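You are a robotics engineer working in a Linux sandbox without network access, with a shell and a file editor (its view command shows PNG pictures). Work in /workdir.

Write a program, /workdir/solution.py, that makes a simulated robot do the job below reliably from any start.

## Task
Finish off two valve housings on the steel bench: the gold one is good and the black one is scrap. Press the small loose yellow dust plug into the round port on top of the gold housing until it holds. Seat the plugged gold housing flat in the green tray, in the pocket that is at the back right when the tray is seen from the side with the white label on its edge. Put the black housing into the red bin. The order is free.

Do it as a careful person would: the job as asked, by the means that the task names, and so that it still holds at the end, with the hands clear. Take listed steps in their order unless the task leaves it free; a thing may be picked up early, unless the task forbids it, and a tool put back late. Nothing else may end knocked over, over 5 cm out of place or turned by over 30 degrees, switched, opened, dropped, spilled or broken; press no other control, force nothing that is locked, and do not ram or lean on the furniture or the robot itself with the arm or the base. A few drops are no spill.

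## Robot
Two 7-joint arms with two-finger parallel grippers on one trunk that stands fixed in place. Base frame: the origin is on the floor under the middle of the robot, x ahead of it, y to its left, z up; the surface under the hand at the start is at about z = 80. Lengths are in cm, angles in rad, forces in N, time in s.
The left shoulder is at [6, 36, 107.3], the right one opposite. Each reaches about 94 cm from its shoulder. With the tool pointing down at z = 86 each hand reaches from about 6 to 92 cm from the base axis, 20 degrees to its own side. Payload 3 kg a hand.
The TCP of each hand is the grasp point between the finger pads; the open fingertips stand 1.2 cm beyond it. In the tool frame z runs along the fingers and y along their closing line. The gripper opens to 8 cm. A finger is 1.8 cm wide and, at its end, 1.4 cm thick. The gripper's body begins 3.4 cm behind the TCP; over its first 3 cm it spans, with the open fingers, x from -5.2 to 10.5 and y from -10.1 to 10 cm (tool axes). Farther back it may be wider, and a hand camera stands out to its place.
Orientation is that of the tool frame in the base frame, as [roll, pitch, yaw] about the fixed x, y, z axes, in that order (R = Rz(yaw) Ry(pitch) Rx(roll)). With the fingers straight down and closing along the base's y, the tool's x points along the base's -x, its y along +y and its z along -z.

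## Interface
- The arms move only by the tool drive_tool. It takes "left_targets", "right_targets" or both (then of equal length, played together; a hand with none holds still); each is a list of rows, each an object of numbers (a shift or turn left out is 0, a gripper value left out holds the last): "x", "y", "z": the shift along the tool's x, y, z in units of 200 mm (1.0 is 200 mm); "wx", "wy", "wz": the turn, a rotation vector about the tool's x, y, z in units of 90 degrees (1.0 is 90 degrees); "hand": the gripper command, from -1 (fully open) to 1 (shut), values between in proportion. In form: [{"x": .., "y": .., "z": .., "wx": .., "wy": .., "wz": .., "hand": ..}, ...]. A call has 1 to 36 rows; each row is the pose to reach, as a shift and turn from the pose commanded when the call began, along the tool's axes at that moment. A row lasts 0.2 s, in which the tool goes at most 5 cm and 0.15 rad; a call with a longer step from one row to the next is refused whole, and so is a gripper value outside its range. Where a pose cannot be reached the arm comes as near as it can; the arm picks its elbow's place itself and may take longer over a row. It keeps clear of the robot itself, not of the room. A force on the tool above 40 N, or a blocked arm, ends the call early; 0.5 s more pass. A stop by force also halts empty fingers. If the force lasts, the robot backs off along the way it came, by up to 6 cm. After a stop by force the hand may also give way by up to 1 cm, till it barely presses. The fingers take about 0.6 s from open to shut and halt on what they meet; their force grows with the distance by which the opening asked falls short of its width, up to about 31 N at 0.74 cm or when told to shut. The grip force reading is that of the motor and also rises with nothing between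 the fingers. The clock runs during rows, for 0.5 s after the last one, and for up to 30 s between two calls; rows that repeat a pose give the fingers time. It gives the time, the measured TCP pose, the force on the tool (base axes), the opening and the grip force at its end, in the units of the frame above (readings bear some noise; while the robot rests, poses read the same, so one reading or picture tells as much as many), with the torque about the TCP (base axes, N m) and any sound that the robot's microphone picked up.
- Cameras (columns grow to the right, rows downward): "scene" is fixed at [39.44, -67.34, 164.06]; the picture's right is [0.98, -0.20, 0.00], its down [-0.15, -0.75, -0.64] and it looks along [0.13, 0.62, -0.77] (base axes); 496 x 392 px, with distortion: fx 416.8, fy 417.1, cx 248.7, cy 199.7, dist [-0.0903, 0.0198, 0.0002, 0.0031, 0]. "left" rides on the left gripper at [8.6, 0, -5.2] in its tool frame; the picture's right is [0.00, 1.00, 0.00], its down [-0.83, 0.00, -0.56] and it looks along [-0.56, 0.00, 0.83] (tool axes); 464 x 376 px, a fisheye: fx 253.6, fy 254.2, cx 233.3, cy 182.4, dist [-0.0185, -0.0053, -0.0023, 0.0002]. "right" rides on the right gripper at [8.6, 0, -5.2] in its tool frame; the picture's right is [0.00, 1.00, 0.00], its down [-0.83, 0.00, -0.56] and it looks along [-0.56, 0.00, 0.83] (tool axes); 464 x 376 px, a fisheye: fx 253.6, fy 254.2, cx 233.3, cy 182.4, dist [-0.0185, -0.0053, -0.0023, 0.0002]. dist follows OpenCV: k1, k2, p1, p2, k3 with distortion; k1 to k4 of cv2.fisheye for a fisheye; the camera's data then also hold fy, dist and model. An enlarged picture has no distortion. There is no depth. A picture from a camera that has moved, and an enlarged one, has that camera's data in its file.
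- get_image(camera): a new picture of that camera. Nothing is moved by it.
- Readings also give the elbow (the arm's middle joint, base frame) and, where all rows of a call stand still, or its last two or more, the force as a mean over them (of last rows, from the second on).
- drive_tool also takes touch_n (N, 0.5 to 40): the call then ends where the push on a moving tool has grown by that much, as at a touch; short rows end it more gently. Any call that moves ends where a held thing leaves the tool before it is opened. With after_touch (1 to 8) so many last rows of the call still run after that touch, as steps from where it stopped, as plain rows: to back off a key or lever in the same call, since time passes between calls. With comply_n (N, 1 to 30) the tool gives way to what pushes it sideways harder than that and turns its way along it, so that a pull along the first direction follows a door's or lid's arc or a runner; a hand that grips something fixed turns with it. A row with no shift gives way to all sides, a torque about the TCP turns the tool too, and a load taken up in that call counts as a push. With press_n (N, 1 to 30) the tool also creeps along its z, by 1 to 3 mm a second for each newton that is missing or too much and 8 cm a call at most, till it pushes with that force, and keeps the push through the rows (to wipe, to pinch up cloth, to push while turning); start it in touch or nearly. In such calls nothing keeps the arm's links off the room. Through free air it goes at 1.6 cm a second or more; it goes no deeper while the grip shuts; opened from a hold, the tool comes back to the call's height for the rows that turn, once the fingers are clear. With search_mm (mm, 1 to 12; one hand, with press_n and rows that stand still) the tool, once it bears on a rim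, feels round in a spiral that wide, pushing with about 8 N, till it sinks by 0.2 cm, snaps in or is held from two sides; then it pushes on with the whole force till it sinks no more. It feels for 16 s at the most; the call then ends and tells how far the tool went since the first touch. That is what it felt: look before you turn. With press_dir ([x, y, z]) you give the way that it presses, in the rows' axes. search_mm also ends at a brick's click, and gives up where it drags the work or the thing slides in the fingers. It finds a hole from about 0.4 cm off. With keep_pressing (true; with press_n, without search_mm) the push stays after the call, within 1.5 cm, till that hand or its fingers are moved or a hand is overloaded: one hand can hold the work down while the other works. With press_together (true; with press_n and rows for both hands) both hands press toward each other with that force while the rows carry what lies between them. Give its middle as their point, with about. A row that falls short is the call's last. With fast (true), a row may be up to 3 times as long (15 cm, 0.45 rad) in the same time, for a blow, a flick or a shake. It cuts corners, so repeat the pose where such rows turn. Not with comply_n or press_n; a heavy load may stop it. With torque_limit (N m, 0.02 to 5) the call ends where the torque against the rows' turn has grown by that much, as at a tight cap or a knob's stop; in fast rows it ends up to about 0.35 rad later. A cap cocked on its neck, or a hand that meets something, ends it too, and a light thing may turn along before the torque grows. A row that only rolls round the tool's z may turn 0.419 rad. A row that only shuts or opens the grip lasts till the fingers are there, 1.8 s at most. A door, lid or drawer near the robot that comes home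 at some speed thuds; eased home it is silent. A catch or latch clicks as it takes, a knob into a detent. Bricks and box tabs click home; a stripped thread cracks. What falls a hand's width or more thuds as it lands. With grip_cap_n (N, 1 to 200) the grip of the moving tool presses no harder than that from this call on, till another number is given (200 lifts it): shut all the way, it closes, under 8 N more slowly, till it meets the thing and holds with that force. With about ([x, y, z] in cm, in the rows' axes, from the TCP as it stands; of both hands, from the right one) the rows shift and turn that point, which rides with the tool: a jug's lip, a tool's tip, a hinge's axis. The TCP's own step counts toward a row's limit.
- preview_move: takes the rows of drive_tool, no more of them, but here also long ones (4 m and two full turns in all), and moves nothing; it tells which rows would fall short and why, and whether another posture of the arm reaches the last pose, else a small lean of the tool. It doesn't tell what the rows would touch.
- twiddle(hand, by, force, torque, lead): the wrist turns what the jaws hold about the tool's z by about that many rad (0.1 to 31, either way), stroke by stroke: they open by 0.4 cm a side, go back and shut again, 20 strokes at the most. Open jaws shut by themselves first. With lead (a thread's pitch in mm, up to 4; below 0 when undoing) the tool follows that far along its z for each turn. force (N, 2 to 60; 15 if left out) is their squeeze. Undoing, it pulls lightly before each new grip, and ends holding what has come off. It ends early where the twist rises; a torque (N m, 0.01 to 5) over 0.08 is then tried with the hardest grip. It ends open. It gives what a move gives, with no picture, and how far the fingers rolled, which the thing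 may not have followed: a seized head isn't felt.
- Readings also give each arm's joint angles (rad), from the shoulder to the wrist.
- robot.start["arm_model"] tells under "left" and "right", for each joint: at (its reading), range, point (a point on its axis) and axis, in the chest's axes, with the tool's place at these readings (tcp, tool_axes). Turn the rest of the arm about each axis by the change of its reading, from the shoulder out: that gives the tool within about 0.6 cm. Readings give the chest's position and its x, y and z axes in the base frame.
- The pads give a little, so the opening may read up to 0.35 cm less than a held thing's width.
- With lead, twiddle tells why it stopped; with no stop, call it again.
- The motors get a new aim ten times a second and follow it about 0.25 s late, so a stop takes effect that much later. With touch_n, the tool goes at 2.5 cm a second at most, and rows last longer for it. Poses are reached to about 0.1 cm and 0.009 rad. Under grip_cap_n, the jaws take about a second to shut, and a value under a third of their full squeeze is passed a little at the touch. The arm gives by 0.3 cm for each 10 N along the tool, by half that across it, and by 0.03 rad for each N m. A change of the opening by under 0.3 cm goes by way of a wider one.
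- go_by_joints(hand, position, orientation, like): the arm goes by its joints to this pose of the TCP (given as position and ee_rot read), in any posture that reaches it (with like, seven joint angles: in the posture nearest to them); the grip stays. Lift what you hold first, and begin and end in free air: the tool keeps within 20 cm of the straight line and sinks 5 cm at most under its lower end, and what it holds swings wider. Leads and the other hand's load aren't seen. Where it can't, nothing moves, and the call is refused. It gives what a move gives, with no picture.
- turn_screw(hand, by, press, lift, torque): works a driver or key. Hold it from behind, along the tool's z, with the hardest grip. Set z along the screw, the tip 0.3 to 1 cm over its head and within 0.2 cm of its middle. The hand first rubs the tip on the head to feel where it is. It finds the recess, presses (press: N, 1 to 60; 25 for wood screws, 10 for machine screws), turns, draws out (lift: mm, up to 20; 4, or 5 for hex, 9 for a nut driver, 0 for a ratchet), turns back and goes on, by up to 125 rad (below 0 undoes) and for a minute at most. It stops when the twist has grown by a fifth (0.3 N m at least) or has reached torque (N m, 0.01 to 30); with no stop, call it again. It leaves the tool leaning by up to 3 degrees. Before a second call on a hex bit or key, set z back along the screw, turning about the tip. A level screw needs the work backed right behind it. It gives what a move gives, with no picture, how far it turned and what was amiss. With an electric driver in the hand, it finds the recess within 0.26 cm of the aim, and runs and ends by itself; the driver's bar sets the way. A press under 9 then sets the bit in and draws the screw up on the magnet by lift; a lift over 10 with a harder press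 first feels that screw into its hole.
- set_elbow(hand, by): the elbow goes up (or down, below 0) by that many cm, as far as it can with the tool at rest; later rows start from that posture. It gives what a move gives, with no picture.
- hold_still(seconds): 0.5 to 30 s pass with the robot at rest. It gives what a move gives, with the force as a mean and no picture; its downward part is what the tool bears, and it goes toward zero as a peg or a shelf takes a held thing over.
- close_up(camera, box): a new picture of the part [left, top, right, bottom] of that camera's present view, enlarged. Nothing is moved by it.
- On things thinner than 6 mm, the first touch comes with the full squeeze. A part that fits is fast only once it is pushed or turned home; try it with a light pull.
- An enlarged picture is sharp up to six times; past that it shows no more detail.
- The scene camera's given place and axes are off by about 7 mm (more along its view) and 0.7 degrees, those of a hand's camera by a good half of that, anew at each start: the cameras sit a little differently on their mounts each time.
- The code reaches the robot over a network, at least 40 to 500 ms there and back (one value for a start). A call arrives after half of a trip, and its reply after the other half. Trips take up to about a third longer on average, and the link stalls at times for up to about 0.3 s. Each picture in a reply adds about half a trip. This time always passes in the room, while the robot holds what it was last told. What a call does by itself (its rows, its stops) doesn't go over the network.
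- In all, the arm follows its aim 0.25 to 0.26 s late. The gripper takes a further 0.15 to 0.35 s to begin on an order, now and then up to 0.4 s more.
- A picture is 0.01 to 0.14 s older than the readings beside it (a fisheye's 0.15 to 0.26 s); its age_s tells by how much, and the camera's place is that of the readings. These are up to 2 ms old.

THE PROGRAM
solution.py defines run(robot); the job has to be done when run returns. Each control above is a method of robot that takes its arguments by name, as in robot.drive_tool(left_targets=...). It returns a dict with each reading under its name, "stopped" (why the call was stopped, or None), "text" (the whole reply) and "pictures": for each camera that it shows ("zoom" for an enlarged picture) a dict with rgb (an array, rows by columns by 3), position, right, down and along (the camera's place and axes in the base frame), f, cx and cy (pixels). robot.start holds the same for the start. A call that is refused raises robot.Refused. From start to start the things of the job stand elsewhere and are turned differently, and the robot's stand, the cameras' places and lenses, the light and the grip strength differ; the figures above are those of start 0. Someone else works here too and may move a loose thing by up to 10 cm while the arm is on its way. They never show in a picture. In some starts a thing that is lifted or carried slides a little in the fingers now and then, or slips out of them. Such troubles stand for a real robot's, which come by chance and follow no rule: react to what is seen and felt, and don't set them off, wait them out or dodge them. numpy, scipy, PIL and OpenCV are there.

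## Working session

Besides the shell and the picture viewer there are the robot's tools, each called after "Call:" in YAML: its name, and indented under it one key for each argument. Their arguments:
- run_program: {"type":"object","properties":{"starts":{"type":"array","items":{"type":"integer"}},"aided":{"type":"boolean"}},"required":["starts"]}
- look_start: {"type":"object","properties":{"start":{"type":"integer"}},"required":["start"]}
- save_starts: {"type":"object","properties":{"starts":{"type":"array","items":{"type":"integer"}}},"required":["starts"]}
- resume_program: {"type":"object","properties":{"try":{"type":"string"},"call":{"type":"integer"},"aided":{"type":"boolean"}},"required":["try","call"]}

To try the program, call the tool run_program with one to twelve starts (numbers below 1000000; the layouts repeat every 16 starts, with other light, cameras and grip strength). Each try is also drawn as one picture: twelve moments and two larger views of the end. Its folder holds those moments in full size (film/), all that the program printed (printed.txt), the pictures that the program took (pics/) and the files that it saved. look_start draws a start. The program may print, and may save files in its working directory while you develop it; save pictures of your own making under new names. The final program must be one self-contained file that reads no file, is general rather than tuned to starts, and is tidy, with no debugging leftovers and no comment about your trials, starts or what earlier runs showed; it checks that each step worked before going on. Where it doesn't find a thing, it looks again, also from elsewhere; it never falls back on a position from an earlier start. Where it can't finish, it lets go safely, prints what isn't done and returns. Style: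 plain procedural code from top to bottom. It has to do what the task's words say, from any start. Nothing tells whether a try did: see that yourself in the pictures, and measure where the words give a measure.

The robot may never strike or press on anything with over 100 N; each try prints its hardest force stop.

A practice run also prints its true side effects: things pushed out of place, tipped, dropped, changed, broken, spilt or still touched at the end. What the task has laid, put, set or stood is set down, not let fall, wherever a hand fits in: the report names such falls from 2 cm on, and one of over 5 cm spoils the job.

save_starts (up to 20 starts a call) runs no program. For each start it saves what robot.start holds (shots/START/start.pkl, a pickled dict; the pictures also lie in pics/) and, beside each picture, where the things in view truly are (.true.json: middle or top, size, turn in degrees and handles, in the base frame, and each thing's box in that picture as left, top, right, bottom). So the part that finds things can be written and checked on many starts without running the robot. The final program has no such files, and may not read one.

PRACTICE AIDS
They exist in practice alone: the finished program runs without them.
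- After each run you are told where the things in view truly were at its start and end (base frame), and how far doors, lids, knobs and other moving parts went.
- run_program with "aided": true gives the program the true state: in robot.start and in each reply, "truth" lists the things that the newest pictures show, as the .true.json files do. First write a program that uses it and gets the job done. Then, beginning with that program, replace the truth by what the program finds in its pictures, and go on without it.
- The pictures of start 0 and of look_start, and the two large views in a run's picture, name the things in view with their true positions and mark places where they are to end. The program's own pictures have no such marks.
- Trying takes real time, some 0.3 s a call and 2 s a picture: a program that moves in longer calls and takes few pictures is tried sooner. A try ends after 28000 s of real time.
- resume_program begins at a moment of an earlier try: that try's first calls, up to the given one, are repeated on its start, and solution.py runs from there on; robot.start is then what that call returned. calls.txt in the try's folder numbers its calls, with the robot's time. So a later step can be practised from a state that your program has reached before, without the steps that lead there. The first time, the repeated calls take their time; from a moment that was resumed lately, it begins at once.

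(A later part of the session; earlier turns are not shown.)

```bash
cd /workdir; sed -n 1,480p dev/main.py
```

```text
"""Put the black valve housing into the red bin, plug the gold one, and seat it in the green tray.

Things are found by colour in the hand cameras and located by fitting the outline of their shape to
enlarged pictures. Lengths are in cm and angles in degrees; poses are 4 x 4 matrices in the base frame.
A step that fails raises RuntimeError; the hand then lets go safely and the step begins with a new look.
"""
import itertools
import re

import cv2
import numpy as np
from numpy.linalg import inv, norm
from scipy.ndimage import distance_transform_edt, map_coordinates
from scipy.spatial.transform import Rotation


# ---------------------------------------------------------------- geometry

UP = np.array([0.0, 0.0, 1.0])


def frame(position=(0, 0, 0), rotation=np.eye(3)):
    pose = np.eye(4)
    pose[:3, :3], pose[:3, 3] = rotation, position
    return pose


def shift(x, y, z):
    return frame((x, y, z))


def twist(vector):
    """Pose from three shifts and a rotation vector in rad."""
    return frame(vector[:3], cv2.Rodrigues(np.array(vector[3:6], float))[0])


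def turn(axis, degrees):
    return twist(np.radians(degrees) * np.eye(6)[3 + "xyz".index(axis)])


def lifted(pose, height):
    return shift(0, 0, height) @ pose


def apply(pose, points):
    return np.asarray(points, float) @ pose[:3, :3].T + pose[:3, 3]


def unit(vector):
    return vector / max(norm(vector), 1e-9)


def across(vector, axis):
    """The direction of the part of a vector that is square to a unit axis."""
    return unit(vector - axis * (vector @ axis))


def angle_between(first, second):
    return np.degrees(np.arccos(min(1.0, max(-1.0, first @ second))))


def lean(pose):
    return angle_between(pose[:3, 2], UP)


def azimuth(vector):
    return np.degrees(np.arctan2(vector[1], vector[0]))


def wrapped(angle, middle=0):
    return middle + (angle - middle + 180) % 360 - 180


def grid(xs, ys, zs):
    return np.stack(np.meshgrid(xs, ys, zs, indexing="ij"), -1).reshape(-1, 3).astype(float)


def hand_pose(position, yaw, tilt=0, roll=0):
    """Fingers down, the camera toward the robot at yaw 0; a positive tilt raises the camera."""
    return frame(position) @ turn("z", yaw) @ turn("y", 180 + tilt) @ turn("x", roll)


def block(length, width, bottom, top, radius=0.0, at=(0, 0)):
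    """Corners of a box with rounded upright edges."""
    arc = np.radians(np.linspace(0, 90, 5 if radius else 1))
    corner = np.column_stack([length / 2 - radius + radius * np.cos(arc), width / 2 - radius + radius * np.sin(arc)])
    ring = np.vstack([corner * signs for signs in itertools.product((1, -1), repeat=2)]) + at
    return np.vstack([np.column_stack([ring, np.full(len(ring), z)]) for z in (bottom, top)])


def drum(lower, upper, bottom, top):
    """Corners of an upright cone frustum with these two diameters."""
    arc = np.linspace(0, 2 * np.pi, 24, endpoint=False)
    return np.vstack([np.column_stack([size / 2 * np.cos(arc), size / 2 * np.sin(arc), np.full(24, z)])
                      for size, z in ((lower, bottom), (upper, top))])


def skin(profile, y_from, y_to, spacing=0.9):
    """Points on the surface of a polygon in x and z that is drawn out along y."""
    profile = np.array(profile, float)
    rim = np.vstack([np.linspace(a, b, int(norm(b - a) / spacing) + 1, endpoint=False)
                     for a, b in zip(profile, np.roll(profile, -1, axis=0))])
    inner = (rim[::2] + profile.mean(axis=0)) / 2
    ys = np.linspace(y_from, y_to, int((y_to - y_from) / spacing) + 2)
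    return np.vstack([np.insert(rim, 1, y, axis=1) for y in ys] + [np.insert(inner, 1, y, axis=1) for y in ys[[0, -1]]])


def box_skin(parts):
    """Points on the boxes round these parts."""
    bounds = [(*part.min(axis=0), *part.max(axis=0)) for part in parts]
    return np.vstack([skin([(x0, z0), (x1, z0), (x1, z1), (x0, z1)], y0, y1) for x0, y0, z0, x1, y1, z1 in bounds])


def placed(pose, parts):
    return [(pose, part) for part in parts]


def crossed(solids, eye, points, depth=np.inf, margin=0.0):
    """Which sight lines from the eye through the points meet the box round a (pose, part) within depth times that."""
    hit = np.zeros(len(points), bool)
    for pose, part in solids:
        origin = apply(inv(pose), eye)
        rays = apply(inv(pose), points) - origin + 1e-9
        a, b = (part.min(axis=0) - margin - origin) / rays, (part.max(axis=0) + margin - origin) / rays
        enter, leave = np.minimum(a, b).max(axis=1), np.maximum(a, b).min(axis=1)
        hit |= (enter < leave) & (leave > 0) & (enter < depth)
    return hit


# ---------------------------------------------------------------- the things, each about its own middle

GOLD, BLACK = "gold housing", "black housing"
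HOUSING = [block(5.98, 2.78, -1.05, 1.05, 0.3)]
MARKING = np.vstack([grid(np.linspace(0.3, 0.75, 8), np.linspace(-0.3, 0.6, 14), [1.05]),
                     grid(np.linspace(0.95, 1.6, 6), np.linspace(-0.1, 0.5, 6), [1.05])])
PLUG = [drum(0.72, 0.86, -1.03, -0.46), drum(1.49, 1.49, -0.46, -0.24),
        drum(1.18, 1.18, -0.24, 0.95), drum(1.35, 1.35, 0.95, 1.03)]
PLUG_SEAT = shift(-1.3, -0.2, 1.61)       # the plug, pressed home, in the housing's frame
PLUG_STEM = 0.57
LOOSE_PLUG, IN_PORT, FAST = "loose", "in the port", "fast"
PLUGGED_HOUSING = HOUSING + [apply(PLUG_SEAT, part) for part in PLUG[1:]]

TRAY = [block(19.0, 14.4, -0.8, 0.8)]     # the label is on the -y edge and the pocket floors lie at z = 0
POCKETS = [(4.7, 3.6), (-4.7, 3.6), (4.7, -3.6), (-4.7, -3.6)]
SEAT = shift(*POCKETS[0], 1.05)           # a housing in the back right pocket, in the tray's frame

BIN = [block(1.0, 23.4, -6.2, 6.2, at=(6.95, 0)), block(1.0, 23.4, -6.2, 6.2, at=(-6.95, 0)),
       block(14.9, 1.6, -6.2, 6.2, at=(0, 10.9)), block(14.9, 1.0, -6.2, 0.2, at=(0, -11.2)),
       block(14.9, 23.4, -6.2, -5.8)]     # side walls, back wall, low front wall, floor
BIN_FLOOR, BIN_RIM = -5.8, 6.2

# The ways a thing can rest, each with the yaws at which to try it.
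FLAT, HALF, FULL = np.eye(4), range(0, 180, 30), range(0, 360, 30)
BOX_RESTS = [(FLAT, HALF), (turn("x", 90), HALF), (turn("y", 90), HALF)]
PLUGGED_RESTS = [(rest, FULL) for rest in (FLAT, turn("x", 90), turn("x", -90),
                                           turn("y", 90), turn("y", -90), turn("y", 156))]
PLUG_RESTS = [(FLAT, [0]), (turn("x", 180), [0]), (turn("y", 94), FULL)]

# For each thing: the hand that handles it, its colour, its area seen from above (cm2), how far an edge may
# lie off its outline, how far a first guess may be off, and its size between the fingers.
THINGS = {
    GOLD: dict(hand="left", colour="yellow", area=(7, 50), slack=0.08, reach=1.2,
               parts=HOUSING, rests=BOX_RESTS, size=(5.98, 2.78, 2.1)),
    BLACK: dict(hand="right", colour="black", area=(7, 50), slack=0.08, reach=1.2,
                parts=HOUSING, rests=BOX_RESTS, size=(5.98, 2.78, 2.1)),
    "plug": dict(hand="left", colour="yellow", area=(0.8, 7), slack=0.05, reach=0.6,
                 parts=PLUG, rests=PLUG_RESTS, size=(1.18, 1.18, 2.06)),
    "tray": dict(hand="left", colour="green", area=(130, 450), slack=0.15, reach=2.5,
                 parts=TRAY, rests=[(FLAT, range(0, 180, 15))]),
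    "bin": dict(hand="right", colour="red", area=(200, 1100), slack=0.35, reach=4.0,
                parts=BIN, rests=[(FLAT, range(0, 360, 15))]),
}

# How freely a fit may shift (cm) and turn (rad) a thing, and how far a camera may sit off its mount.
RESTING = (5, 5, 0.02, 0.001, 0.001, 0.5)
LEVEL = (5, 5, 0.6, 0.001, 0.001, 0.5)
LOOSE = (5, 5, 1.5, 0.3, 0.3, 0.5)
BETWEEN_PADS = (0.15, 0.04, 0.15, 0.01, 0.15, 0.01)
MOUNT_SPREAD = (0.4, 0.4, 0.5, 0.007, 0.007, 0.007)

# ---------------------------------------------------------------- the robot

SIDE = {"left": 1, "right": -1}
OTHER = {"left": "right", "right": "left"}
SHOULDER = {hand: np.array([6, 36 * side, 107.3]) for hand, side in SIDE.items()}
FINGERTIP = 1.2
NEAREST, FARTHEST = 33, 92                # where things can lie: ahead of the trunk, and within the arms' reach
LIFT = 2.6
LIGHT_GRIP, FULL_GRIP = 4, 200
PALM = block(4.4, 20.4, -16.0, -3.4)
HAND_SKIN = np.vstack([
    box_skin([block(4.4, 20.4, -10.0, -3.4), block(2.4, 3.6, -9.0, -4.6, at=(-4.1, 0))]),
    skin([(9.35, -5.0), (7.4, -6.5), (9.2, -9.0), (11.3, -7.4)], -1.4, 1.4),
    skin([(7.8, -6.8), (2.2, -9.0), (2.6, -10.5), (8.2, -8.3)], -0.8, 0.8),
    *[drum(size, size, z, z - 1) for size, z in ((6.4, -8.9), (9, -11), (9, -13), (9, -15), (10, -18), (10, -22))],
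])
ARM_SLICE = drum(7, 12, -6, -3)
TILTS = (0, 7, -7, 14, -14, 21, -21, 28, -28, 35, -35, 42, -42, 49, 56, 62)
PARKED = {"left": hand_pose((46, 40, 116), 0), "right": hand_pose((46, -44, 116), 0)}
LOOKOUTS = {
    "left": [hand_pose((55, 10, 114), 0, 15), hand_pose((46, -2, 112), -20, 28), hand_pose((70, 8, 108), -120, 30),
             hand_pose((52, 26, 112), 0, 15)],
    "right": [hand_pose((55, -28, 114), 0, 15), hand_pose((48, -4, 112), 20, 28), hand_pose((68, -12, 110), 120, 30),
              hand_pose((54, -44, 116), 0, 25)],
}
# Views round a thing: yaw from the middle of the wrist's range, tilt, distance, and its place in the picture.
VIEWS_ROUND = ((35, -10, 22, (-0.3, -0.1)), (95, 10, 24, (0, -0.3)), (-35, 10, 19, (0.3, 0)),
               (-95, 28, 22, (0, 0)), (-125, -10, 20, (0, 0)), (125, -10, 20, (0, 0)))

# The height map of the bench, and the margins (cm) that the hand must, should and likes to keep.
MAP_CORNER, MAP_CELL, MAP_CELLS = np.array([20.0, -75.0]), 0.2, (448, 704)
MARGINS = (0.35, 1.0, 1.8)

state = {}


# ---------------------------------------------------------------- what is known of the bench

def shape(name):
    return PLUGGED_HOUSING if name == GOLD and state["plug"] != LOOSE_PLUG else THINGS[name]["parts"]


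def corners(name, pose):
    return apply(pose, np.vstack(shape(name)))


def tray_contents():
    """The finished housings that stood in the tray from the outset, and the places of their plugs."""
    pockets = state["filled"] if "tray" in state["known"] else []
    return [[(state["known"]["tray"], block(*size, at=pocket)) for pocket in pockets]
            for size in ((6.4, 3.2, 0, 2.2), (4.4, 2.2, 2.2, 3.8))]


def obstacles(skip=None):
    """The parts of all known things but one, as (pose, part)."""
    housings, plugs = tray_contents()
    return housings + plugs + [(pose, part) for name, pose in state["known"].items() if name != skip
                               for part in shape(name)]


def cells(points):
    indices = np.round((np.asarray(points)[..., :2] - MAP_CORNER) / MAP_CELL).astype(np.int32)
    return np.clip(indices, 0, np.array(MAP_CELLS, np.int32) - 1)


def map_points(height, every=1):
    return grid(*[corner + MAP_CELL * np.arange((every - 1) / 2, count, every)
                  for corner, count in zip(MAP_CORNER, MAP_CELLS)], np.atleast_1d(height))


def disc(diameter):
    return cv2.getStructuringElement(cv2.MORPH_ELLIPSE, (round(diameter / MAP_CELL) | 1,) * 2)


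def terrain(skip=None):
    """A height map for each margin. Clutter is only roughly known, so it doesn't count in the tightest one."""
    heights = np.full(MAP_CELLS, state["bench"], np.float32)
    for points in sorted((apply(*solid) for solid in obstacles(skip)), key=lambda points: points[:, 2].max()):
        cv2.fillConvexPoly(heights, cv2.convexHull(cells(points)[:, ::-1].copy()), float(points[:, 2].max()))
    layers = [heights] + [np.maximum(heights, state["clutter"])] * 2
    return np.dstack([cv2.dilate(layer, disc(2 * margin)) for layer, margin in zip(layers, MARGINS)])


def above(ground, points):
    """For each of the height maps, how high the lowest of these points is above it."""
    return (points[:, 2:] - ground[tuple(cells(points).T)]).min(axis=0)


def fingers(opening):
    return [block(width, thick, bottom, top, at=(0, side * (opening / 2 + out + thick / 2)))
            for side in (1, -1)
            for width, thick, out, bottom, top in ((1.8, 1.5, 0, -1.0, FINGERTIP), (2.1, 2.3, 0.4, -3.4, -1.0))]


def arm_joints(hand, pose):
    """Shoulder, elbow and wrist of an elbow-up arm with its tool at this pose."""
    shoulder, flange, axis = SHOULDER[hand], apply(pose, (0, 0, -21)), pose[:3, 2]
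    elbow = shoulder + 20 * UP
    for _ in range(3):
        wrist = flange + 8.8 * across(elbow - flange, axis)
        span, line = norm(wrist - shoulder), unit(wrist - shoulder)
        along = (32.7 ** 2 - 39.3 ** 2 + span ** 2) / (2 * span)
        elbow = shoulder + along * line + np.sqrt(max(32.7 ** 2 - along ** 2, 0)) * across(UP, line)
    return shoulder, elbow, wrist


def arm_state(hand, pose):
    """The arm's stretch and its wrist's three angles: the forearm's swivel, the bend, and the tool's roll."""
    shoulder, elbow, wrist = arm_joints(hand, pose)
    forearm = unit(wrist - elbow)
    swivel = angle_between(across(shoulder - elbow, forearm), across(pose[:3, 2], forearm))
    roll = wrapped(azimuth(apply(inv(pose), wrist)) + 45 * SIDE[hand])
    return norm(wrist - shoulder), swivel, angle_between(forearm, pose[:3, 2]), roll


def strain(hand, pose):
    """0 for an easy pose, growing toward the arm's stretch and the wrist's stops; infinite out of reach."""
    stretch, swivel, bend, roll = arm_state(hand, pose)
    if stretch > 70.8 or swivel > 110 or not 12 < bend < 140 or abs(roll) > 157:
        return np.inf
    return (max(0, stretch - 67) / 2 + max(0, swivel - 70) / 20 + max(0, 30 - bend, bend - 120) / 10
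            + max(0, abs(roll) - 120) / 20)


def headroom(hand, pose, tips, ground):
    """For each margin, how far the arm could sink from this pose; tips are the fingers' and their load's points."""
    _, elbow, wrist = arm_joints(hand, pose)
    body = np.vstack([apply(pose, HAND_SKIN)] + [ARM_SLICE + wrist + back * unit(elbow - wrist) for back in (0, 7, 14)])
    return np.minimum(above(ground, body) - MARGINS, above(ground, apply(pose, tips)))


def awkwardness(hand, pose, tips, ground, least=0.05):
    """Cost of working at this pose; infinite where it is out of reach or has under the least headroom."""
    cost = max(strain(hand, pose), strain(hand, lifted(pose, 4)))
    if cost == np.inf:
        return cost
    tight, fair, wide = headroom(hand, pose, tips, ground)
    return np.inf if tight < least else cost + max(0, -fair) + 0.3 * max(0, -wide)


def staleness(pose):
    """Cost of a tool pose for the times that it was tried before, at any height; infinite from three on."""
    tries = sum(norm(pose[:2, 3] - other[:2, 3]) < 2 and norm(pose[:3, :3] - other[:3, :3]) < 0.6
                for other in state["tried"])
    return 0.7 * tries if tries < 3 else np.inf


def best(options):
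    """The cheapest of these (cost, value) pairs; its value is None if no cost is finite."""
    return min([(np.inf, None), *options], key=lambda option: option[0])


def cheapest(options, failure):
    cost, value = best(options)
    if cost == np.inf:
        raise RuntimeError(failure)
    return value


# ---------------------------------------------------------------- moving

def call(control, **arguments):
    reply = getattr(state["robot"], control)(**arguments)
    state["readings"].update(reply)
    if state["plug"] == FAST and re.search(r"heard:.*\bpop\b", reply["text"]):
        state["plug"] = IN_PORT
    return reply


def tool(hand):
    readings = state["readings"]
    return frame(readings[hand + "_position"], Rotation.from_euler("xyz", readings[hand + "_ee_rot"]).as_matrix())


def width(hand):
    return state["readings"][hand + "_gripper_width"]


def middle_yaw(hand, position):
    """The yaw at which the wrist is halfway between its stops."""
    return azimuth(position - SHOULDER[hand]) - 45 * SIDE[hand]


def coordinates(hand, pose):
    """Position, yaw, tilt and roll; the yaw is counted so that the wrist never has to pass its stop."""
    yaw, tilt, roll = Rotation.from_matrix((turn("y", 180) @ pose)[:3, :3]).as_euler("ZYX", degrees=True)
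    return np.r_[pose[:3, 3], wrapped(-yaw, middle_yaw(hand, pose[:3, 3]) + arm_state(hand, pose)[3]), tilt, roll]


def turning(hand, start, goal):
    return norm((coordinates(hand, goal) - coordinates(hand, start))[3:])


def between(hand, poses, step, angle):
    """Evenly spaced poses on the straight ways from each of these to the next, without the first."""
    way = np.array([coordinates(hand, pose) for pose in poses])
    change = np.diff(way, axis=0)
    lengths = np.maximum(norm(change[:, :3], axis=1) / step, np.abs(change[:, 3:]).sum(axis=1) / angle)
    marks = np.r_[0, np.cumsum(lengths + 1e-9)]
    places = np.linspace(0, marks[-1], int(marks[-1]) + 2)[1:]
    return [hand_pose(c[:3], *c[3:]) for c in np.column_stack([np.interp(places, marks, column) for column in way.T])]


def steps(hand, goals, step, angle):
    return between(hand, [state["aim"][hand], *goals], step, angle)


def check_hold(hand):
    held = state["held"][hand]
    if held and (width(hand) < 0.3 or "left the tool" in state["readings"]["text"]):
        state["held"][hand] = None
        state["last seen"][held["name"]] = np.r_[tool(hand)[:2, 3], state["bench"] + 1]
        raise RuntimeError(f"the {held['name']} slipped out of the fingers")
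    if held and abs(width(hand) - held["size"]) > 0.5:
        held["size"] = width(hand)
        raise RuntimeError(f"the {held['name']} has turned in the fingers")


def drive(hand, poses, **options):
    """Plays the poses as rows and comes to rest; gives the reason if the arm was stopped on the way.

    Rows count from the commanded pose, which is kept as the aim and corrected by the readings.
    """
    poses = list(poses) + [poses[-1]] * 2
    while poses:
        count = len(poses) if len(poses) <= 23 else 20
        rows = []
        for pose in poses[:count]:
            step = inv(state["aim"][hand]) @ pose
            values = np.r_[step[:3, 3] / 20, Rotation.from_matrix(step[:3, :3]).as_rotvec() / (np.pi / 2)]
            rows.append(dict(zip(("x", "y", "z", "wx", "wy", "wz"), values.tolist())))
        stopped = call("drive_tool", **{hand + "_targets": rows}, **options)["stopped"]
        aim, poses = poses[count - 1], poses[count:]
        miss = tool(hand)[:3, 3] - aim[:3, 3]
        if not stopped and (norm(miss) > 1.0 or turning(hand, tool(hand), aim) > 3):
            stopped = "it is not where it was sent"
        state["aim"][hand] = tool(hand) if stopped else shift(*(0.2 * miss)) @ aim
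        check_hold(hand)
        if stopped:
            return stopped
    return None


def move(hand, *goals):
    """Goes straight from goal to goal, more slowly with a load, and checks that it got there."""
    stopped = drive(hand, steps(hand, goals, *((2.0, 6.5) if state["held"][hand] else (4.0, 7.5))))
    if stopped:
        raise RuntimeError(f"the {hand} hand did not get to its goal ({stopped})")


def settle(hand, goal, tolerance=0.12):
    """Goes to the goal and corrects the small error that a move leaves."""
    move(hand, goal)
    for _ in range(4):
        miss = tool(hand)[:3, 3] - goal[:3, 3]
        if norm(miss * (1, 1, 0.6)) < tolerance:
            return
        state["aim"][hand] = shift(*(0.5 * miss)) @ state["aim"][hand]
        move(hand, goal)


def feel(hand, goal, step=0.45):
    """Goes slowly to the goal and stops at a touch; tells whether there was one."""
    return drive(hand, steps(hand, [goal], step, 3.0), touch_n=4) is not None


def descend(hand, goal):
    """Goes slowly down to the goal; a touch on the way rules that pose out from then on."""
    if feel(hand, goal):
        state["tried"] += [goal] * 3
        raise RuntimeError(f"the {hand} hand met something on its way down")


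def rise(hand, height):
    """Goes straight up by this much, drawing back toward the shoulder where the arm is too short for it."""
    start = tool(hand)
    back = across(SHOULDER[hand] - start[:3, 3], UP)
    goals = [shift(*(distance * back)) @ lifted(start, height) for distance in range(6)]
    move(hand, next((goal for goal in goals if strain(hand, goal) < np.inf), goals[0]))


def tip_points(hand):
    """Points on a hand's fingers and their load, in its tool frame."""
    held = state["held"][hand]
    load = [apply(held["pose"], box_skin(shape(held["name"])))] if held else []
    return np.vstack([box_skin(fingers(width(hand)))] + load)


def ways(hand, start, goal):
    """The straight way, then detours: turning first or last, with another tilt halfway, or nearer to the shoulder."""
    first, last = coordinates(hand, start), coordinates(hand, goal)
    middle = (first + last) / 2
    nearer = np.r_[(middle[:2] + (50, 20 * SIDE[hand])) / 2, middle[2]]
    detours = [[], [(*first[:3], *last[3:])], [(*last[:3], *first[3:])]]
    for tilt in (0, 25, -25):
        detours += [[(*middle[:4], tilt, 0)], [(*first[:4], tilt, 0), (*last[:4], tilt, 0)],
                    [(*nearer, first[3], tilt, 0), (*nearer, last[3], tilt, 0)]]
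    return [[start, *[hand_pose(c[:3], *c[3:]) for c in detour], goal] for detour in detours]
```

```bash
cd /workdir; sed -n 480,960p dev/main.py
```

```text
def raised(hand, way, tips, ground):
    """The poses along a way, each no higher than it takes to keep the hand and its load clear of everything."""
    poses = way[:1] + between(hand, way, 1.5, 5.0)
    rooms = np.array([(headroom(hand, pose, tips, ground) - (np.inf, 3, 0)).max() for pose in poses])
    wanted = min([2.0] + [room for room in rooms[[0, -1]] if room > 0.8])
    apart = np.abs(np.arange(len(poses))[:, None] - np.arange(len(poses)))
    lifts = np.maximum(wanted - rooms - 2.0 * np.maximum(apart - 1, 0), 0).max(axis=1)
    lifts = np.minimum(np.maximum.accumulate(lifts), np.maximum.accumulate(lifts[::-1])[::-1])
    return [lifted(pose, lift) for pose, lift in zip(poses, lifts)]


def travel(hand, goal):
    """Goes to the goal by the lowest way that is clear and within reach."""
    ground, tips, start, options = terrain(), tip_points(hand), state["aim"][hand], []
    for way in ways(hand, start, goal):
        poses = raised(hand, way, tips, ground)
        excess = max(pose[2, 3] for pose in poses) - max(start[2, 3], goal[2, 3])
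        cost = excess + 3 * sum(strain(hand, pose) == np.inf for pose in poses[2:])
        options.append((cost + 0.1 * len(poses), poses))
        if cost < 2.5 and len(way) == 2:
            break
    poses = best(options)[1]
    if poses[-1][2, 3] < goal[2, 3] + 2.5:
        return move(hand, *poses, goal)
    move(hand, *poses)
    descend(hand, goal)


def set_opening(hand, opening):
    call("drive_tool", **{hand + "_targets": [{"hand": 1 - opening / 4}] * 2})


def squeeze(hand, force):
    call("drive_tool", **{hand + "_targets": [{"hand": 1}] * 4}, grip_cap_n=force)


def joints(hand):
    return np.array(state["readings"][hand + "_joint angles"])


def go_to_lookout(hand, lookout):
    """Goes to a lookout. At the first one the arm also returns to the elbow-up posture, from which it drifts."""
    if norm(tool(hand)[:3, 3] - lookout[:3, 3]) > 1.5:
        travel(hand, lookout)
    if lookout is LOOKOUTS[hand][0] and np.abs(joints(hand) - state["posture"][hand]).max() > 0.25:
        call("go_by_joints", hand=hand, position=state["readings"][hand + "_position"],
             orientation=state["readings"][hand + "_ee_rot"], like=state["posture"][hand].tolist())
        state["aim"][hand] = tool(hand)


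def park(hand):
    if norm(tool(hand)[:3, 3] - PARKED[hand][:3, 3]) > 3:
        travel(hand, PARKED[hand])


# ---------------------------------------------------------------- pictures

def make_view(hand, picture):
    """A picture with its colour cast removed and its camera's and tool's poses."""
    left, _, right = np.linalg.svd(np.column_stack([picture["right"], picture["down"], picture["along"]]))
    given = frame(picture["position"], left @ right)
    return dict(picture, hand=hand, given=given, tool=tool(hand), opening=width(hand), tints={},
                rgb=picture["rgb"].astype(np.float32) / state["white"][hand])


def camera(view, mount=None):
    return view["given"] @ twist(state["mount"][view["hand"]] if mount is None else mount)


def eye(view):
    return camera(view)[:3, 3]


def project(view, points, mount=None):
    pose = camera(view, mount)
    local = (np.asarray(points, float) - pose[:3, 3]) @ pose[:3, :3]
    if view.get("model") == "fisheye":
        radius = np.hypot(local[..., 0], local[..., 1]) + 1e-9
        angle = np.minimum(np.arctan2(radius, local[..., 2]), 1.5)
        scale = angle * np.polyval(np.r_[view["dist"][::-1], 1], angle ** 2) / radius
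    else:
        scale = 1 / np.maximum(local[..., 2], 0.5)
    return local[..., :2] * scale[..., None] * (view["f"], view.get("fy", view["f"])) + (view["cx"], view["cy"])


def sample(image, pixels, outside=0.0):
    return map_coordinates(image, [pixels[..., 1], pixels[..., 0]], order=1, cval=outside)


def colours_at(view, points):
    pixels = project(view, points)
    return np.column_stack([sample(view["rgb"][..., channel], pixels) for channel in range(3)])


def tint(view, colour):
    """Per pixel: about 1 for that colour and 0 for bare steel; 'black' is a colourless darkness on a log scale."""
    if colour not in view["tints"]:
        rgb = cv2.GaussianBlur(view["rgb"], (0, 0), 0.8)
        red, green, blue = np.moveaxis(rgb, -1, 0)
        level = rgb.max(axis=-1) + 20
        view["tints"][colour] = {
            "yellow": (np.minimum(red, green) - blue) / level / 0.45,
            "green": (green - np.maximum(red, blue)) / level / 0.3,
            "red": (red - np.maximum(green, blue)) / level / 0.5,
            "black": np.log(275 / level) / 0.9 * (1.2 - 1.5 * np.clip(np.ptp(rgb, axis=-1) / level, 0.13, 0.5)),
        }[colour]
    return view["tints"][colour]


def wide_view(hand):
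    return make_view(hand, state["robot"].get_image(camera=hand)["pictures"][hand])


def close_view(hand, points, margin=0.8):
    """An enlarged picture of these points and a margin (cm) round them."""
    lens = state["lens"][hand]
    lens = dict(lens, given=tool(hand) @ inv(lens["tool"]) @ lens["given"])
    rows, columns = lens["rgb"].shape[:2]
    pixels = project(lens, points)
    margin *= lens["f"] / norm(np.mean(points, axis=0) - eye(lens))
    half = int(np.clip(np.ptp(pixels, axis=0).max() / 2 + margin, 39, rows / 2 - 1))
    u, v = np.clip((pixels.min(axis=0) + pixels.max(axis=0)) / 2, half, (columns - 1 - half, rows - 1 - half))
    box = [int(u) - half, int(v) - half, int(u) + half, int(v) + half]
    return make_view(hand, state["robot"].close_up(camera=hand, box=box)["pictures"]["zoom"])


def confusing(view, name):
    """The parts that a thing can't be told from in this view: the hand, its load, and things of a like colour."""
    solids = placed(view["tool"], [PALM] + fingers(view["opening"]))
    held = state["held"][view["hand"]]
    if held and held["name"] != name:
        solids += placed(view["tool"] @ held["pose"], shape(held["name"]))
    if name in (GOLD, "plug"):
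        other = "plug" if name == GOLD else GOLD
        solids += tray_contents()[1] + [(state["known"][thing], part) for thing in (other, BLACK, "bin")
                                        if thing in state["known"] and (name == "plug" or thing == other)
                                        for part in shape(thing)]
    return solids


def hidden(view, points, name=None):
    """Which points can't be made out: off the picture, behind something, or against something confusing."""
    rows, columns = view["rgb"].shape[:2]
    pixels = project(view, points)
    return ((pixels < 5).any(axis=1) | (pixels > (columns - 6, rows - 6)).any(axis=1)
            | crossed(confusing(view, name), eye(view), points, margin=0.08)
            | crossed(obstacles(name), eye(view), points, 1 - 0.2 / norm(points - eye(view), axis=1)))


# ---------------------------------------------------------------- fitting a shape's outline to pictures

def outline(view, parts, pose):
    """Points along the outline of these convex parts (in their frame) and its outward normals in the picture."""
    filled = np.zeros(view["rgb"].shape[:2], np.uint8)
    points, normals = [], []
    for part in parts:
        pixels = np.clip(project(view, apply(pose, part)), -3000, 3000)
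        order = cv2.convexHull(pixels.astype(np.float32), returnPoints=False)[:, 0]
        cv2.fillConvexPoly(filled, np.round(pixels[order] * 16).astype(np.int32), 1, shift=4)
        order = np.r_[order, order[0]]
        sides = np.diff(pixels[order], axis=0)
        lengths = norm(sides, axis=1) + 1e-9
        marks = np.r_[0, np.cumsum(lengths)]
        places = np.linspace(0, marks[-1], int(np.clip(marks[-1] / 5, 24, 250)) + 2)[1:-1]
        side = np.searchsorted(marks, places) - 1
        share = ((places - marks[side]) / lengths[side])[:, None]
        points.append(part[order[side]] * (1 - share) + part[order[side + 1]] * share)
        normals.append(sides[side, ::-1] * (1, -1) / lengths[side, None])
    points, normals = np.vstack(points), np.vstack(normals)
    outer = sample(filled, np.round(project(view, apply(pose, points)) + 2 * normals)) == 0
    return points[outer], normals[outer]


def glancing(view, pose, points):
    """Which points on a housing belong only to faces that are seen so flatly that they mirror the bench."""
    sight = apply(inv(pose), eye(view)) - points
    on_face = np.abs(points) > HOUSING[0].max(axis=0) - 0.31
    cosines = (on_face * np.sign(points) * sight).max(axis=1) / norm(sight, axis=1)
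    return (cosines > 0.03) & (cosines < 0.3)


def find_edges(view, name, pose, reach):
    """Looks across the outline, this far (cm) to either side, for the place where the thing's colour ends."""
    points, normals = outline(view, shape(name), pose)
    seen = ~hidden(view, apply(pose, points), name)
    if name in (GOLD, BLACK):
        seen &= ~glancing(view, pose, points)
    points, normals = points[seen], normals[seen]
    scale = view["f"] / norm(pose[:3, 3] - eye(view))
    span = int(np.clip(reach * scale, 3, 70))
    marks = np.arange(-span - 3, span + 4)
    pixels = project(view, apply(pose, points))
    lines = np.clip(pixels[:, None] + marks[:, None] * normals[:, None], 0, np.array(view["rgb"].shape[1::-1]) - 1)
    profile = sample(tint(view, THINGS[name]["colour"]), lines)
    drop = profile[:, :-4] - profile[:, 4:]
    index = 1 + np.argmax(drop[:, 1:-1] * (1 - 0.3 * np.abs(marks[3:-3]) / span), axis=1)
    before, peak, after = (drop[np.arange(len(index)), index + k] for k in (-1, 0, 1))
    offsets = marks[index + 2] + np.clip(0.5 * (before - after) / np.minimum(before - 2 * peak + after, -1e-6), -1, 1)
    return dict(view=view, points=points, normals=normals, pixels=pixels + offsets[:, None] * normals,
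                offsets=offsets, clear=peak > 0.2, span=span, scale=scale, share=seen.sum() / max(len(seen), 1))


def agreement(name, pose, views, least_seen=0.3):
    """The share of the visible outline that has an edge on it, in the worst view; views may disagree a little."""
    slack, play, scores = THINGS[name]["slack"] * min(1.7, np.sqrt(len(views))), 0.12 * (len(views) > 1), []
    nudges = grid(*[np.linspace(-play, play, 11)] * 2, [0])[:, :2]
    for view in views:
        edges = find_edges(view, name, pose, 2.5 * slack + play)
        misses = np.abs(edges["offsets"] - edges["scale"] * nudges @ edges["normals"].T)
        good = edges["clear"] & (misses < max(1.2, slack * edges["scale"]))
        scores.append(good.mean(axis=1).max() if edges["share"] > least_seen else 0.0)
    return min(scores)


def in_sight(view, name, pose):
    """The share of a thing's outline that can be made out in this view."""
    return find_edges(view, name, pose, 0)["share"]


def fit(name, pose, views, freedom, reach, axes=np.eye(3), mount_too=False, least_seen=0.3):
    """Moves a pose, and the camera's mount if asked, until the outline lies on the edges; gives it with its score."""
    hand, slack = views[0]["hand"], THINGS[name]["slack"]
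    pivot = frame(pose[:3, 3], axes)
    local = inv(pivot) @ pose
    count = 12 if mount_too else 6
    stiffness = 1 / np.r_[freedom, MOUNT_SPREAD][:count] ** 2
    values = np.r_[np.zeros(6), state["mount"][hand]]

    def misses(trial):
        moved = pivot @ twist(trial) @ local
        return np.concatenate([((project(e["view"], apply(moved, e["points"]), trial[6:]) - e["pixels"])
                                * e["normals"]).sum(axis=1) for e in edges])

    for distance in np.geomspace(max(reach, 2 * slack), 1.5 * slack, 7):
        edges = [find_edges(view, name, pose, distance) for view in views]
        weights = np.concatenate([e["clear"] * 60 / max(len(e["clear"]), 60) for e in edges])
        widths = np.concatenate([np.full(len(e["clear"]), max(1.0, e["span"] / 4)) for e in edges])
        base = misses(values)
        slopes = np.column_stack([(misses(values + 1e-4 * np.eye(12)[k]) - base) / 1e-4 for k in range(count)])
        change = np.zeros(count)
        for softness in (4, 2, 1, 1):
            trust = weights / (1 + ((base + slopes @ change) / (softness * widths)) ** 2)
            change = -np.linalg.solve(slopes.T @ (slopes * trust[:, None]) + np.diag(stiffness),
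                                      slopes.T @ (trust * base) + stiffness * values[:count])
        values[:count] += change
        pose = pivot @ twist(values) @ local
        state["mount"][hand] = values[6:].copy()
    return pose, agreement(name, pose, views, least_seen)


def possible(name, pose):
    """Whether a thing can lie so: not in the air, and not sunk into the bench or the solid part of the tray."""
    points = corners(name, pose)
    if "tray" in state["known"]:
        local = apply(inv(state["known"]["tray"]), points)
        sunk = (np.abs(local[:, :2]) < (9.1, 6.8)).all(axis=1) & (local[:, 2] < 0.4)
        in_pocket = (np.abs(np.abs(local[:, :2]) - POCKETS[0]) < (3.7, 2.1)).all(axis=1) & (local[:, 2] > -0.4)
        if (sunk & ~in_pocket).any():
            return False
    return -0.4 < points[:, 2].min() - state["bench"] < 2.5


def best_fit(name, guesses, views):
    """Fits a thing as it rests in each guess, and the best of these at any height and lean if none will do."""
    def winner(results):
        return max([(guesses[0], 0.0)] + [(pose, score) for pose, score in results if possible(name, pose)],
                   key=lambda result: result[1] + 0.03 * (lean(result[0]) < 5))

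    reach, calibrated = THINGS[name]["reach"], views[0]["hand"] in state["calibrated"]
    fits = sorted((fit(name, guess, views, RESTING if calibrated else LEVEL, reach) for guess in guesses),
                  key=lambda result: -result[1])
    if not calibrated or name in ("tray", "bin"):
        return fits[0]
    resting = winner(fits)
    if resting[1] > 0.82:
        return resting
    loose = winner(fit(name, pose, views, LOOSE, reach) for pose, _ in fits[:10])
    return loose if loose[1] > max(0.75, resting[1] + 0.15) else resting


# ---------------------------------------------------------------- finding things

def rest_height(name, rest=FLAT):
    return state["bench"] - corners(name, rest)[:, 2].min()


def blobs(view, name):
    """Middles of the patches that have the thing's colour and size, as if they lay on the bench."""
    colour, points = THINGS[name]["colour"], map_points(rest_height(name))
    image = sample(tint(view, colour), project(view, points), 3.0 * (colour == "black")).reshape(MAP_CELLS)
    if colour == "black":
        image = cv2.morphologyEx(image, cv2.MORPH_CLOSE, disc(1.4))
        image = cv2.morphologyEx(image, cv2.MORPH_TOPHAT, disc(6.0))
    mask = (image > 0.45).astype(np.uint8)
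    mask[mask > 0] = ~crossed(confusing(view, name), eye(view), points[mask.ravel() > 0], margin=0.15)
    if name != "plug":
        mask = cv2.morphologyEx(mask, cv2.MORPH_CLOSE, disc(1.8 if name == GOLD else 0.8))
    mask = cv2.morphologyEx(mask, cv2.MORPH_OPEN, disc(0.6 if name == "plug" else 1.4))
    _, _, stats, middles = cv2.connectedComponentsWithStats(mask)
    low, high = THINGS[name]["area"]
    return [np.r_[MAP_CORNER + MAP_CELL * middle[::-1], points[0, 2]]
            for middle, area in zip(middles[1:], stats[1:, cv2.CC_STAT_AREA] * MAP_CELL ** 2) if low < area < high]


def guesses_at(name, middle, view):
    """Each way the thing can rest on the sight line through this point, on the bench or on what stands there."""
    def on_sight_line(height):
        return eye(view) + (middle - eye(view)) * (height - eye(view)[2]) / (middle[2] - eye(view)[2])

    support = terrain(name)[tuple(cells(on_sight_line(middle[2] + 2)))][0] - state["bench"]
    levels = [0, support - 0.8, support] if 1.2 < support < 2.5 and "size" in THINGS[name] else [0]
    rests = PLUGGED_RESTS if shape(name) is PLUGGED_HOUSING else THINGS[name]["rests"]
    return [frame(on_sight_line(level + rest_height(name, rest))) @ turn("z", yaw) @ rest
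            for level in levels for rest, yaws in rests for yaw in yaws]


def spot(hand, name, least=0.75, failures=()):
    """Looks for a thing from where the hand is; notes its rough pose and gives the picture of it, or None.

    A place where a closer look has failed twice is passed over.
    """
    extent = grid(*[(-1, 1)] * 3) * np.abs(np.vstack(shape(name))).max(axis=0)[[0, 0, 2]]
    near, whole, found = state["last seen"].get(name, (52, 0, 80)), wide_view(hand), None
    middles = [point for point in blobs(whole, name) if point[0] > NEAREST and norm(point[:2]) < FARTHEST
               and sum(norm(point - place) < 2.5 for place in failures) < 2]
    for middle in sorted(middles, key=lambda point: norm(point - near))[:6]:
        view = whole if name == "bin" else close_view(hand, middle + extent, 1.5)
        middle = min(blobs(view, name) or [middle], key=lambda point: norm(point - middle))
        pose, score = best_fit(name, guesses_at(name, middle, view), [view])
        score *= min(1, 0.65 + 0.5 * in_sight(view, name, pose))
        if lean(pose) > 45 and hand not in state["calibrated"]:
            score *= 0.7                  # glare can hide half of a thing, and nothing has been tipped over yet
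        if name == "tray" and score > least:
            pose = orient_tray(pose, view)
        if score > least and pose is not None:
            found, least, state["known"][name] = view, score, pose
        if least > 0.85:
            break
    return found


def facing(view, pose, point, normal):
    """Cosine between a face's normal and the way from it to the camera."""
    return unit(eye(view) - apply(pose, point)) @ pose[:3, :3] @ normal


def label_evidence(view, pose):
    """1 if the tray's -y edge shows the label, -1 if it shows none, 0 if it can't be seen."""
    middle, beside = (apply(pose, grid(xs, [-7.2], np.linspace(-0.35, 0.35, 4)))
                      for xs in (np.linspace(-2.3, 2.3, 20), [-8, -6.5, -5, 5, 6.5, 8]))
    if facing(view, pose, (0, -7.2, 0), (0, -1, 0)) < 0.2 or hidden(view, middle, "tray").mean() > 0.3:
        return 0
    green_middle, green_beside = (np.median(sample(tint(view, "green"), project(view, points)))
                                  for points in (middle, beside))
    return 0 if green_beside < 0.35 else 1 if green_middle < 0.5 * green_beside else -1


def orient_tray(pose, view):
    """Turns the tray's pose by its label and, the first time, notes which pockets are filled. None if it can't."""
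    poses = [pose, pose @ turn("z", 180)]
    first, second = (label_evidence(view, option) for option in poses)
    if first == second:
        return None
    pose = poses[int(second > first)]
    if not state["filled"]:
        plain = np.median(colours_at(view, apply(pose, grid(np.linspace(-8, 8, 17), [-0.5, 0.5], [0.8]))), axis=0)
        inside = grid(np.linspace(-2.5, 2.5, 11), np.linspace(-1, 1, 7), [1.5])
        odd = [norm(colours_at(view, apply(pose, inside + (*pocket, 0))) - plain, axis=1) for pocket in POCKETS]
        state["filled"] = [pocket for pocket, off in zip(POCKETS[1:], odd[1:]) if np.median(off) > 0.35 * norm(plain)]
    return pose


def marking_contrast(view, pose):
    """How much whiter the top face is where the code is printed than on the port's side; 0 if it faces away."""
    if facing(view, pose, (0, 0, 1.05), (0, 0, 1)) < 0.25:
        return 0.0
    printed, plain = (sample(tint(view, "yellow"), project(view, apply(pose, MARKING * signs)))
                      for signs in ((1, 1, 1), (-1, -1, 1)))
    return plain.mean() - printed.mean() - 0.08


def orient_housing(pose, views):
    """Settles by the printed code and the plug where the port is, which the outline of a box leaves open."""
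    return max([pose] + [pose @ turn(axis, 180) for axis in "xyz"], key=lambda option: (
        sum(marking_contrast(view, option) for view in views) + agreement(GOLD, option, views)))


def view_pose(hand, place, yaw, tilt, distance, aim=(0, 0), skip=None):
    """A free pose, near this yaw and tilt, with a clear sight of a place; None if there is none."""
    lens = state["lens"][hand]
    mount = inv(lens["tool"]) @ lens["given"]
    sight = mount[:3, :3] @ unit(np.r_[aim, 1.0])
    ground, whole, tips, options = terrain(skip), terrain(), tip_points(hand), []
    for more_yaw, more_tilt, back in itertools.product((0, 20, -20, 45, -45), (0, 14, 28, 42), (0, 5, 10, 15)):
        goal = hand_pose(place, yaw + more_yaw, tilt + more_tilt) @ frame(-mount[:3, 3] - (distance + back) * sight)
        lines = np.linspace(place + grid([-2, 0, 2], [-2, 0, 2], [2]), (goal @ mount)[:3, 3], 40)
        unseen = np.mean([above(ground, line)[0] < 0 for line in np.swapaxes(lines, 0, 1)])
        cost = awkwardness(hand, goal, tips, whole, least=3.0) + staleness(goal)
        options.append((cost + abs(more_yaw) / 40 + more_tilt / 20 + back / 7 + 10 * unseen, goal))
    return best(options)[1]


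def views_round(name):
    """Goes round a thing and gives an enlarged picture of it from each side."""
    hand = THINGS[name]["hand"]
    for offset, tilt, distance, aim in VIEWS_ROUND:
        place = state["known"][name][:3, 3]
        goal = view_pose(hand, place, middle_yaw(hand, place) + SIDE[hand] * offset, tilt, distance, aim, name)
        if goal is not None:
            travel(hand, goal)
            yield close_view(hand, corners(name, state["known"][name]), 1.8)


def calibrate(name, first):
    """Measures how a hand's camera sits on its mount, and the bench's height, from views round a housing."""
    hand, views = THINGS[name]["hand"], [first]
    for count, view in enumerate(views_round(name), 2):
        pose, before = state["known"][name], state["mount"][hand]
        pose, score = fit(name, pose, views + [view], LEVEL, 1.4, mount_too=True)
        if score > 0.65 and abs(corners(name, pose)[:, 2].min() - state["bench"]) < 2.5:
            state["known"][name] = pose
            views.append(view)
        else:
            state["mount"][hand] = before
        if len(views) == 5:
            state["bench"] = corners(name, pose)[:, 2].min()
            state["calibrated"].add(hand)
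            return views
        if count - len(views) > 2:
            break
    state["mount"][hand] = np.zeros(6)
    return None


def measure(name, first):
    """Fits a spotted thing to its first picture and one from another side; gives both, or None if none agree."""
    for view in itertools.islice(views_round(name), 4):
        pose = state["known"][name]
        pose, score = best_fit(name, [pose] + guesses_at(name, pose[:3, 3], first), [first, view])
        if score > 0.7:
            state["known"][name] = pose
            return [first, view]
    return None


def lookouts(name):
    """The poses from which to look for a thing: over the whole bench, then round the place where it was last."""
    hand = THINGS[name]["hand"]
    yield from LOOKOUTS[hand]
    if name in state["last seen"]:
        place = state["last seen"][name]
        for offset in (120, 40, -40, -120):
            pose = view_pose(hand, place, middle_yaw(hand, place) + SIDE[hand] * offset, -20, 20)
            if pose is not None:
                yield pose


def find(name):
    """Finds a thing afresh and measures its pose; a poor likeness is followed up only if there is no good one."""
    hand = THINGS[name]["hand"]
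    if name in state["known"]:
        state["last seen"][name] = state["known"].pop(name)[:3, 3]
    if width(hand) < 7.5:
        set_opening(hand, 8)
    for least in (0.75, 0.58):
        failures = []
        for lookout in lookouts(name):
            go_to_lookout(hand, lookout)
            first = spot(hand, name, least, failures)
            if first is None:
                continue
            if name in ("tray", "bin"):
                return
            views = measure(name, first) if hand in state["calibrated"] else calibrate(name, first)
            if views:
                if name == GOLD:
                    state["known"][name] = orient_housing(state["known"][name], views)
                return
            failures.append(state["known"].pop(name)[:3, 3])
    raise RuntimeError(f"the {name} is nowhere to be seen")
```

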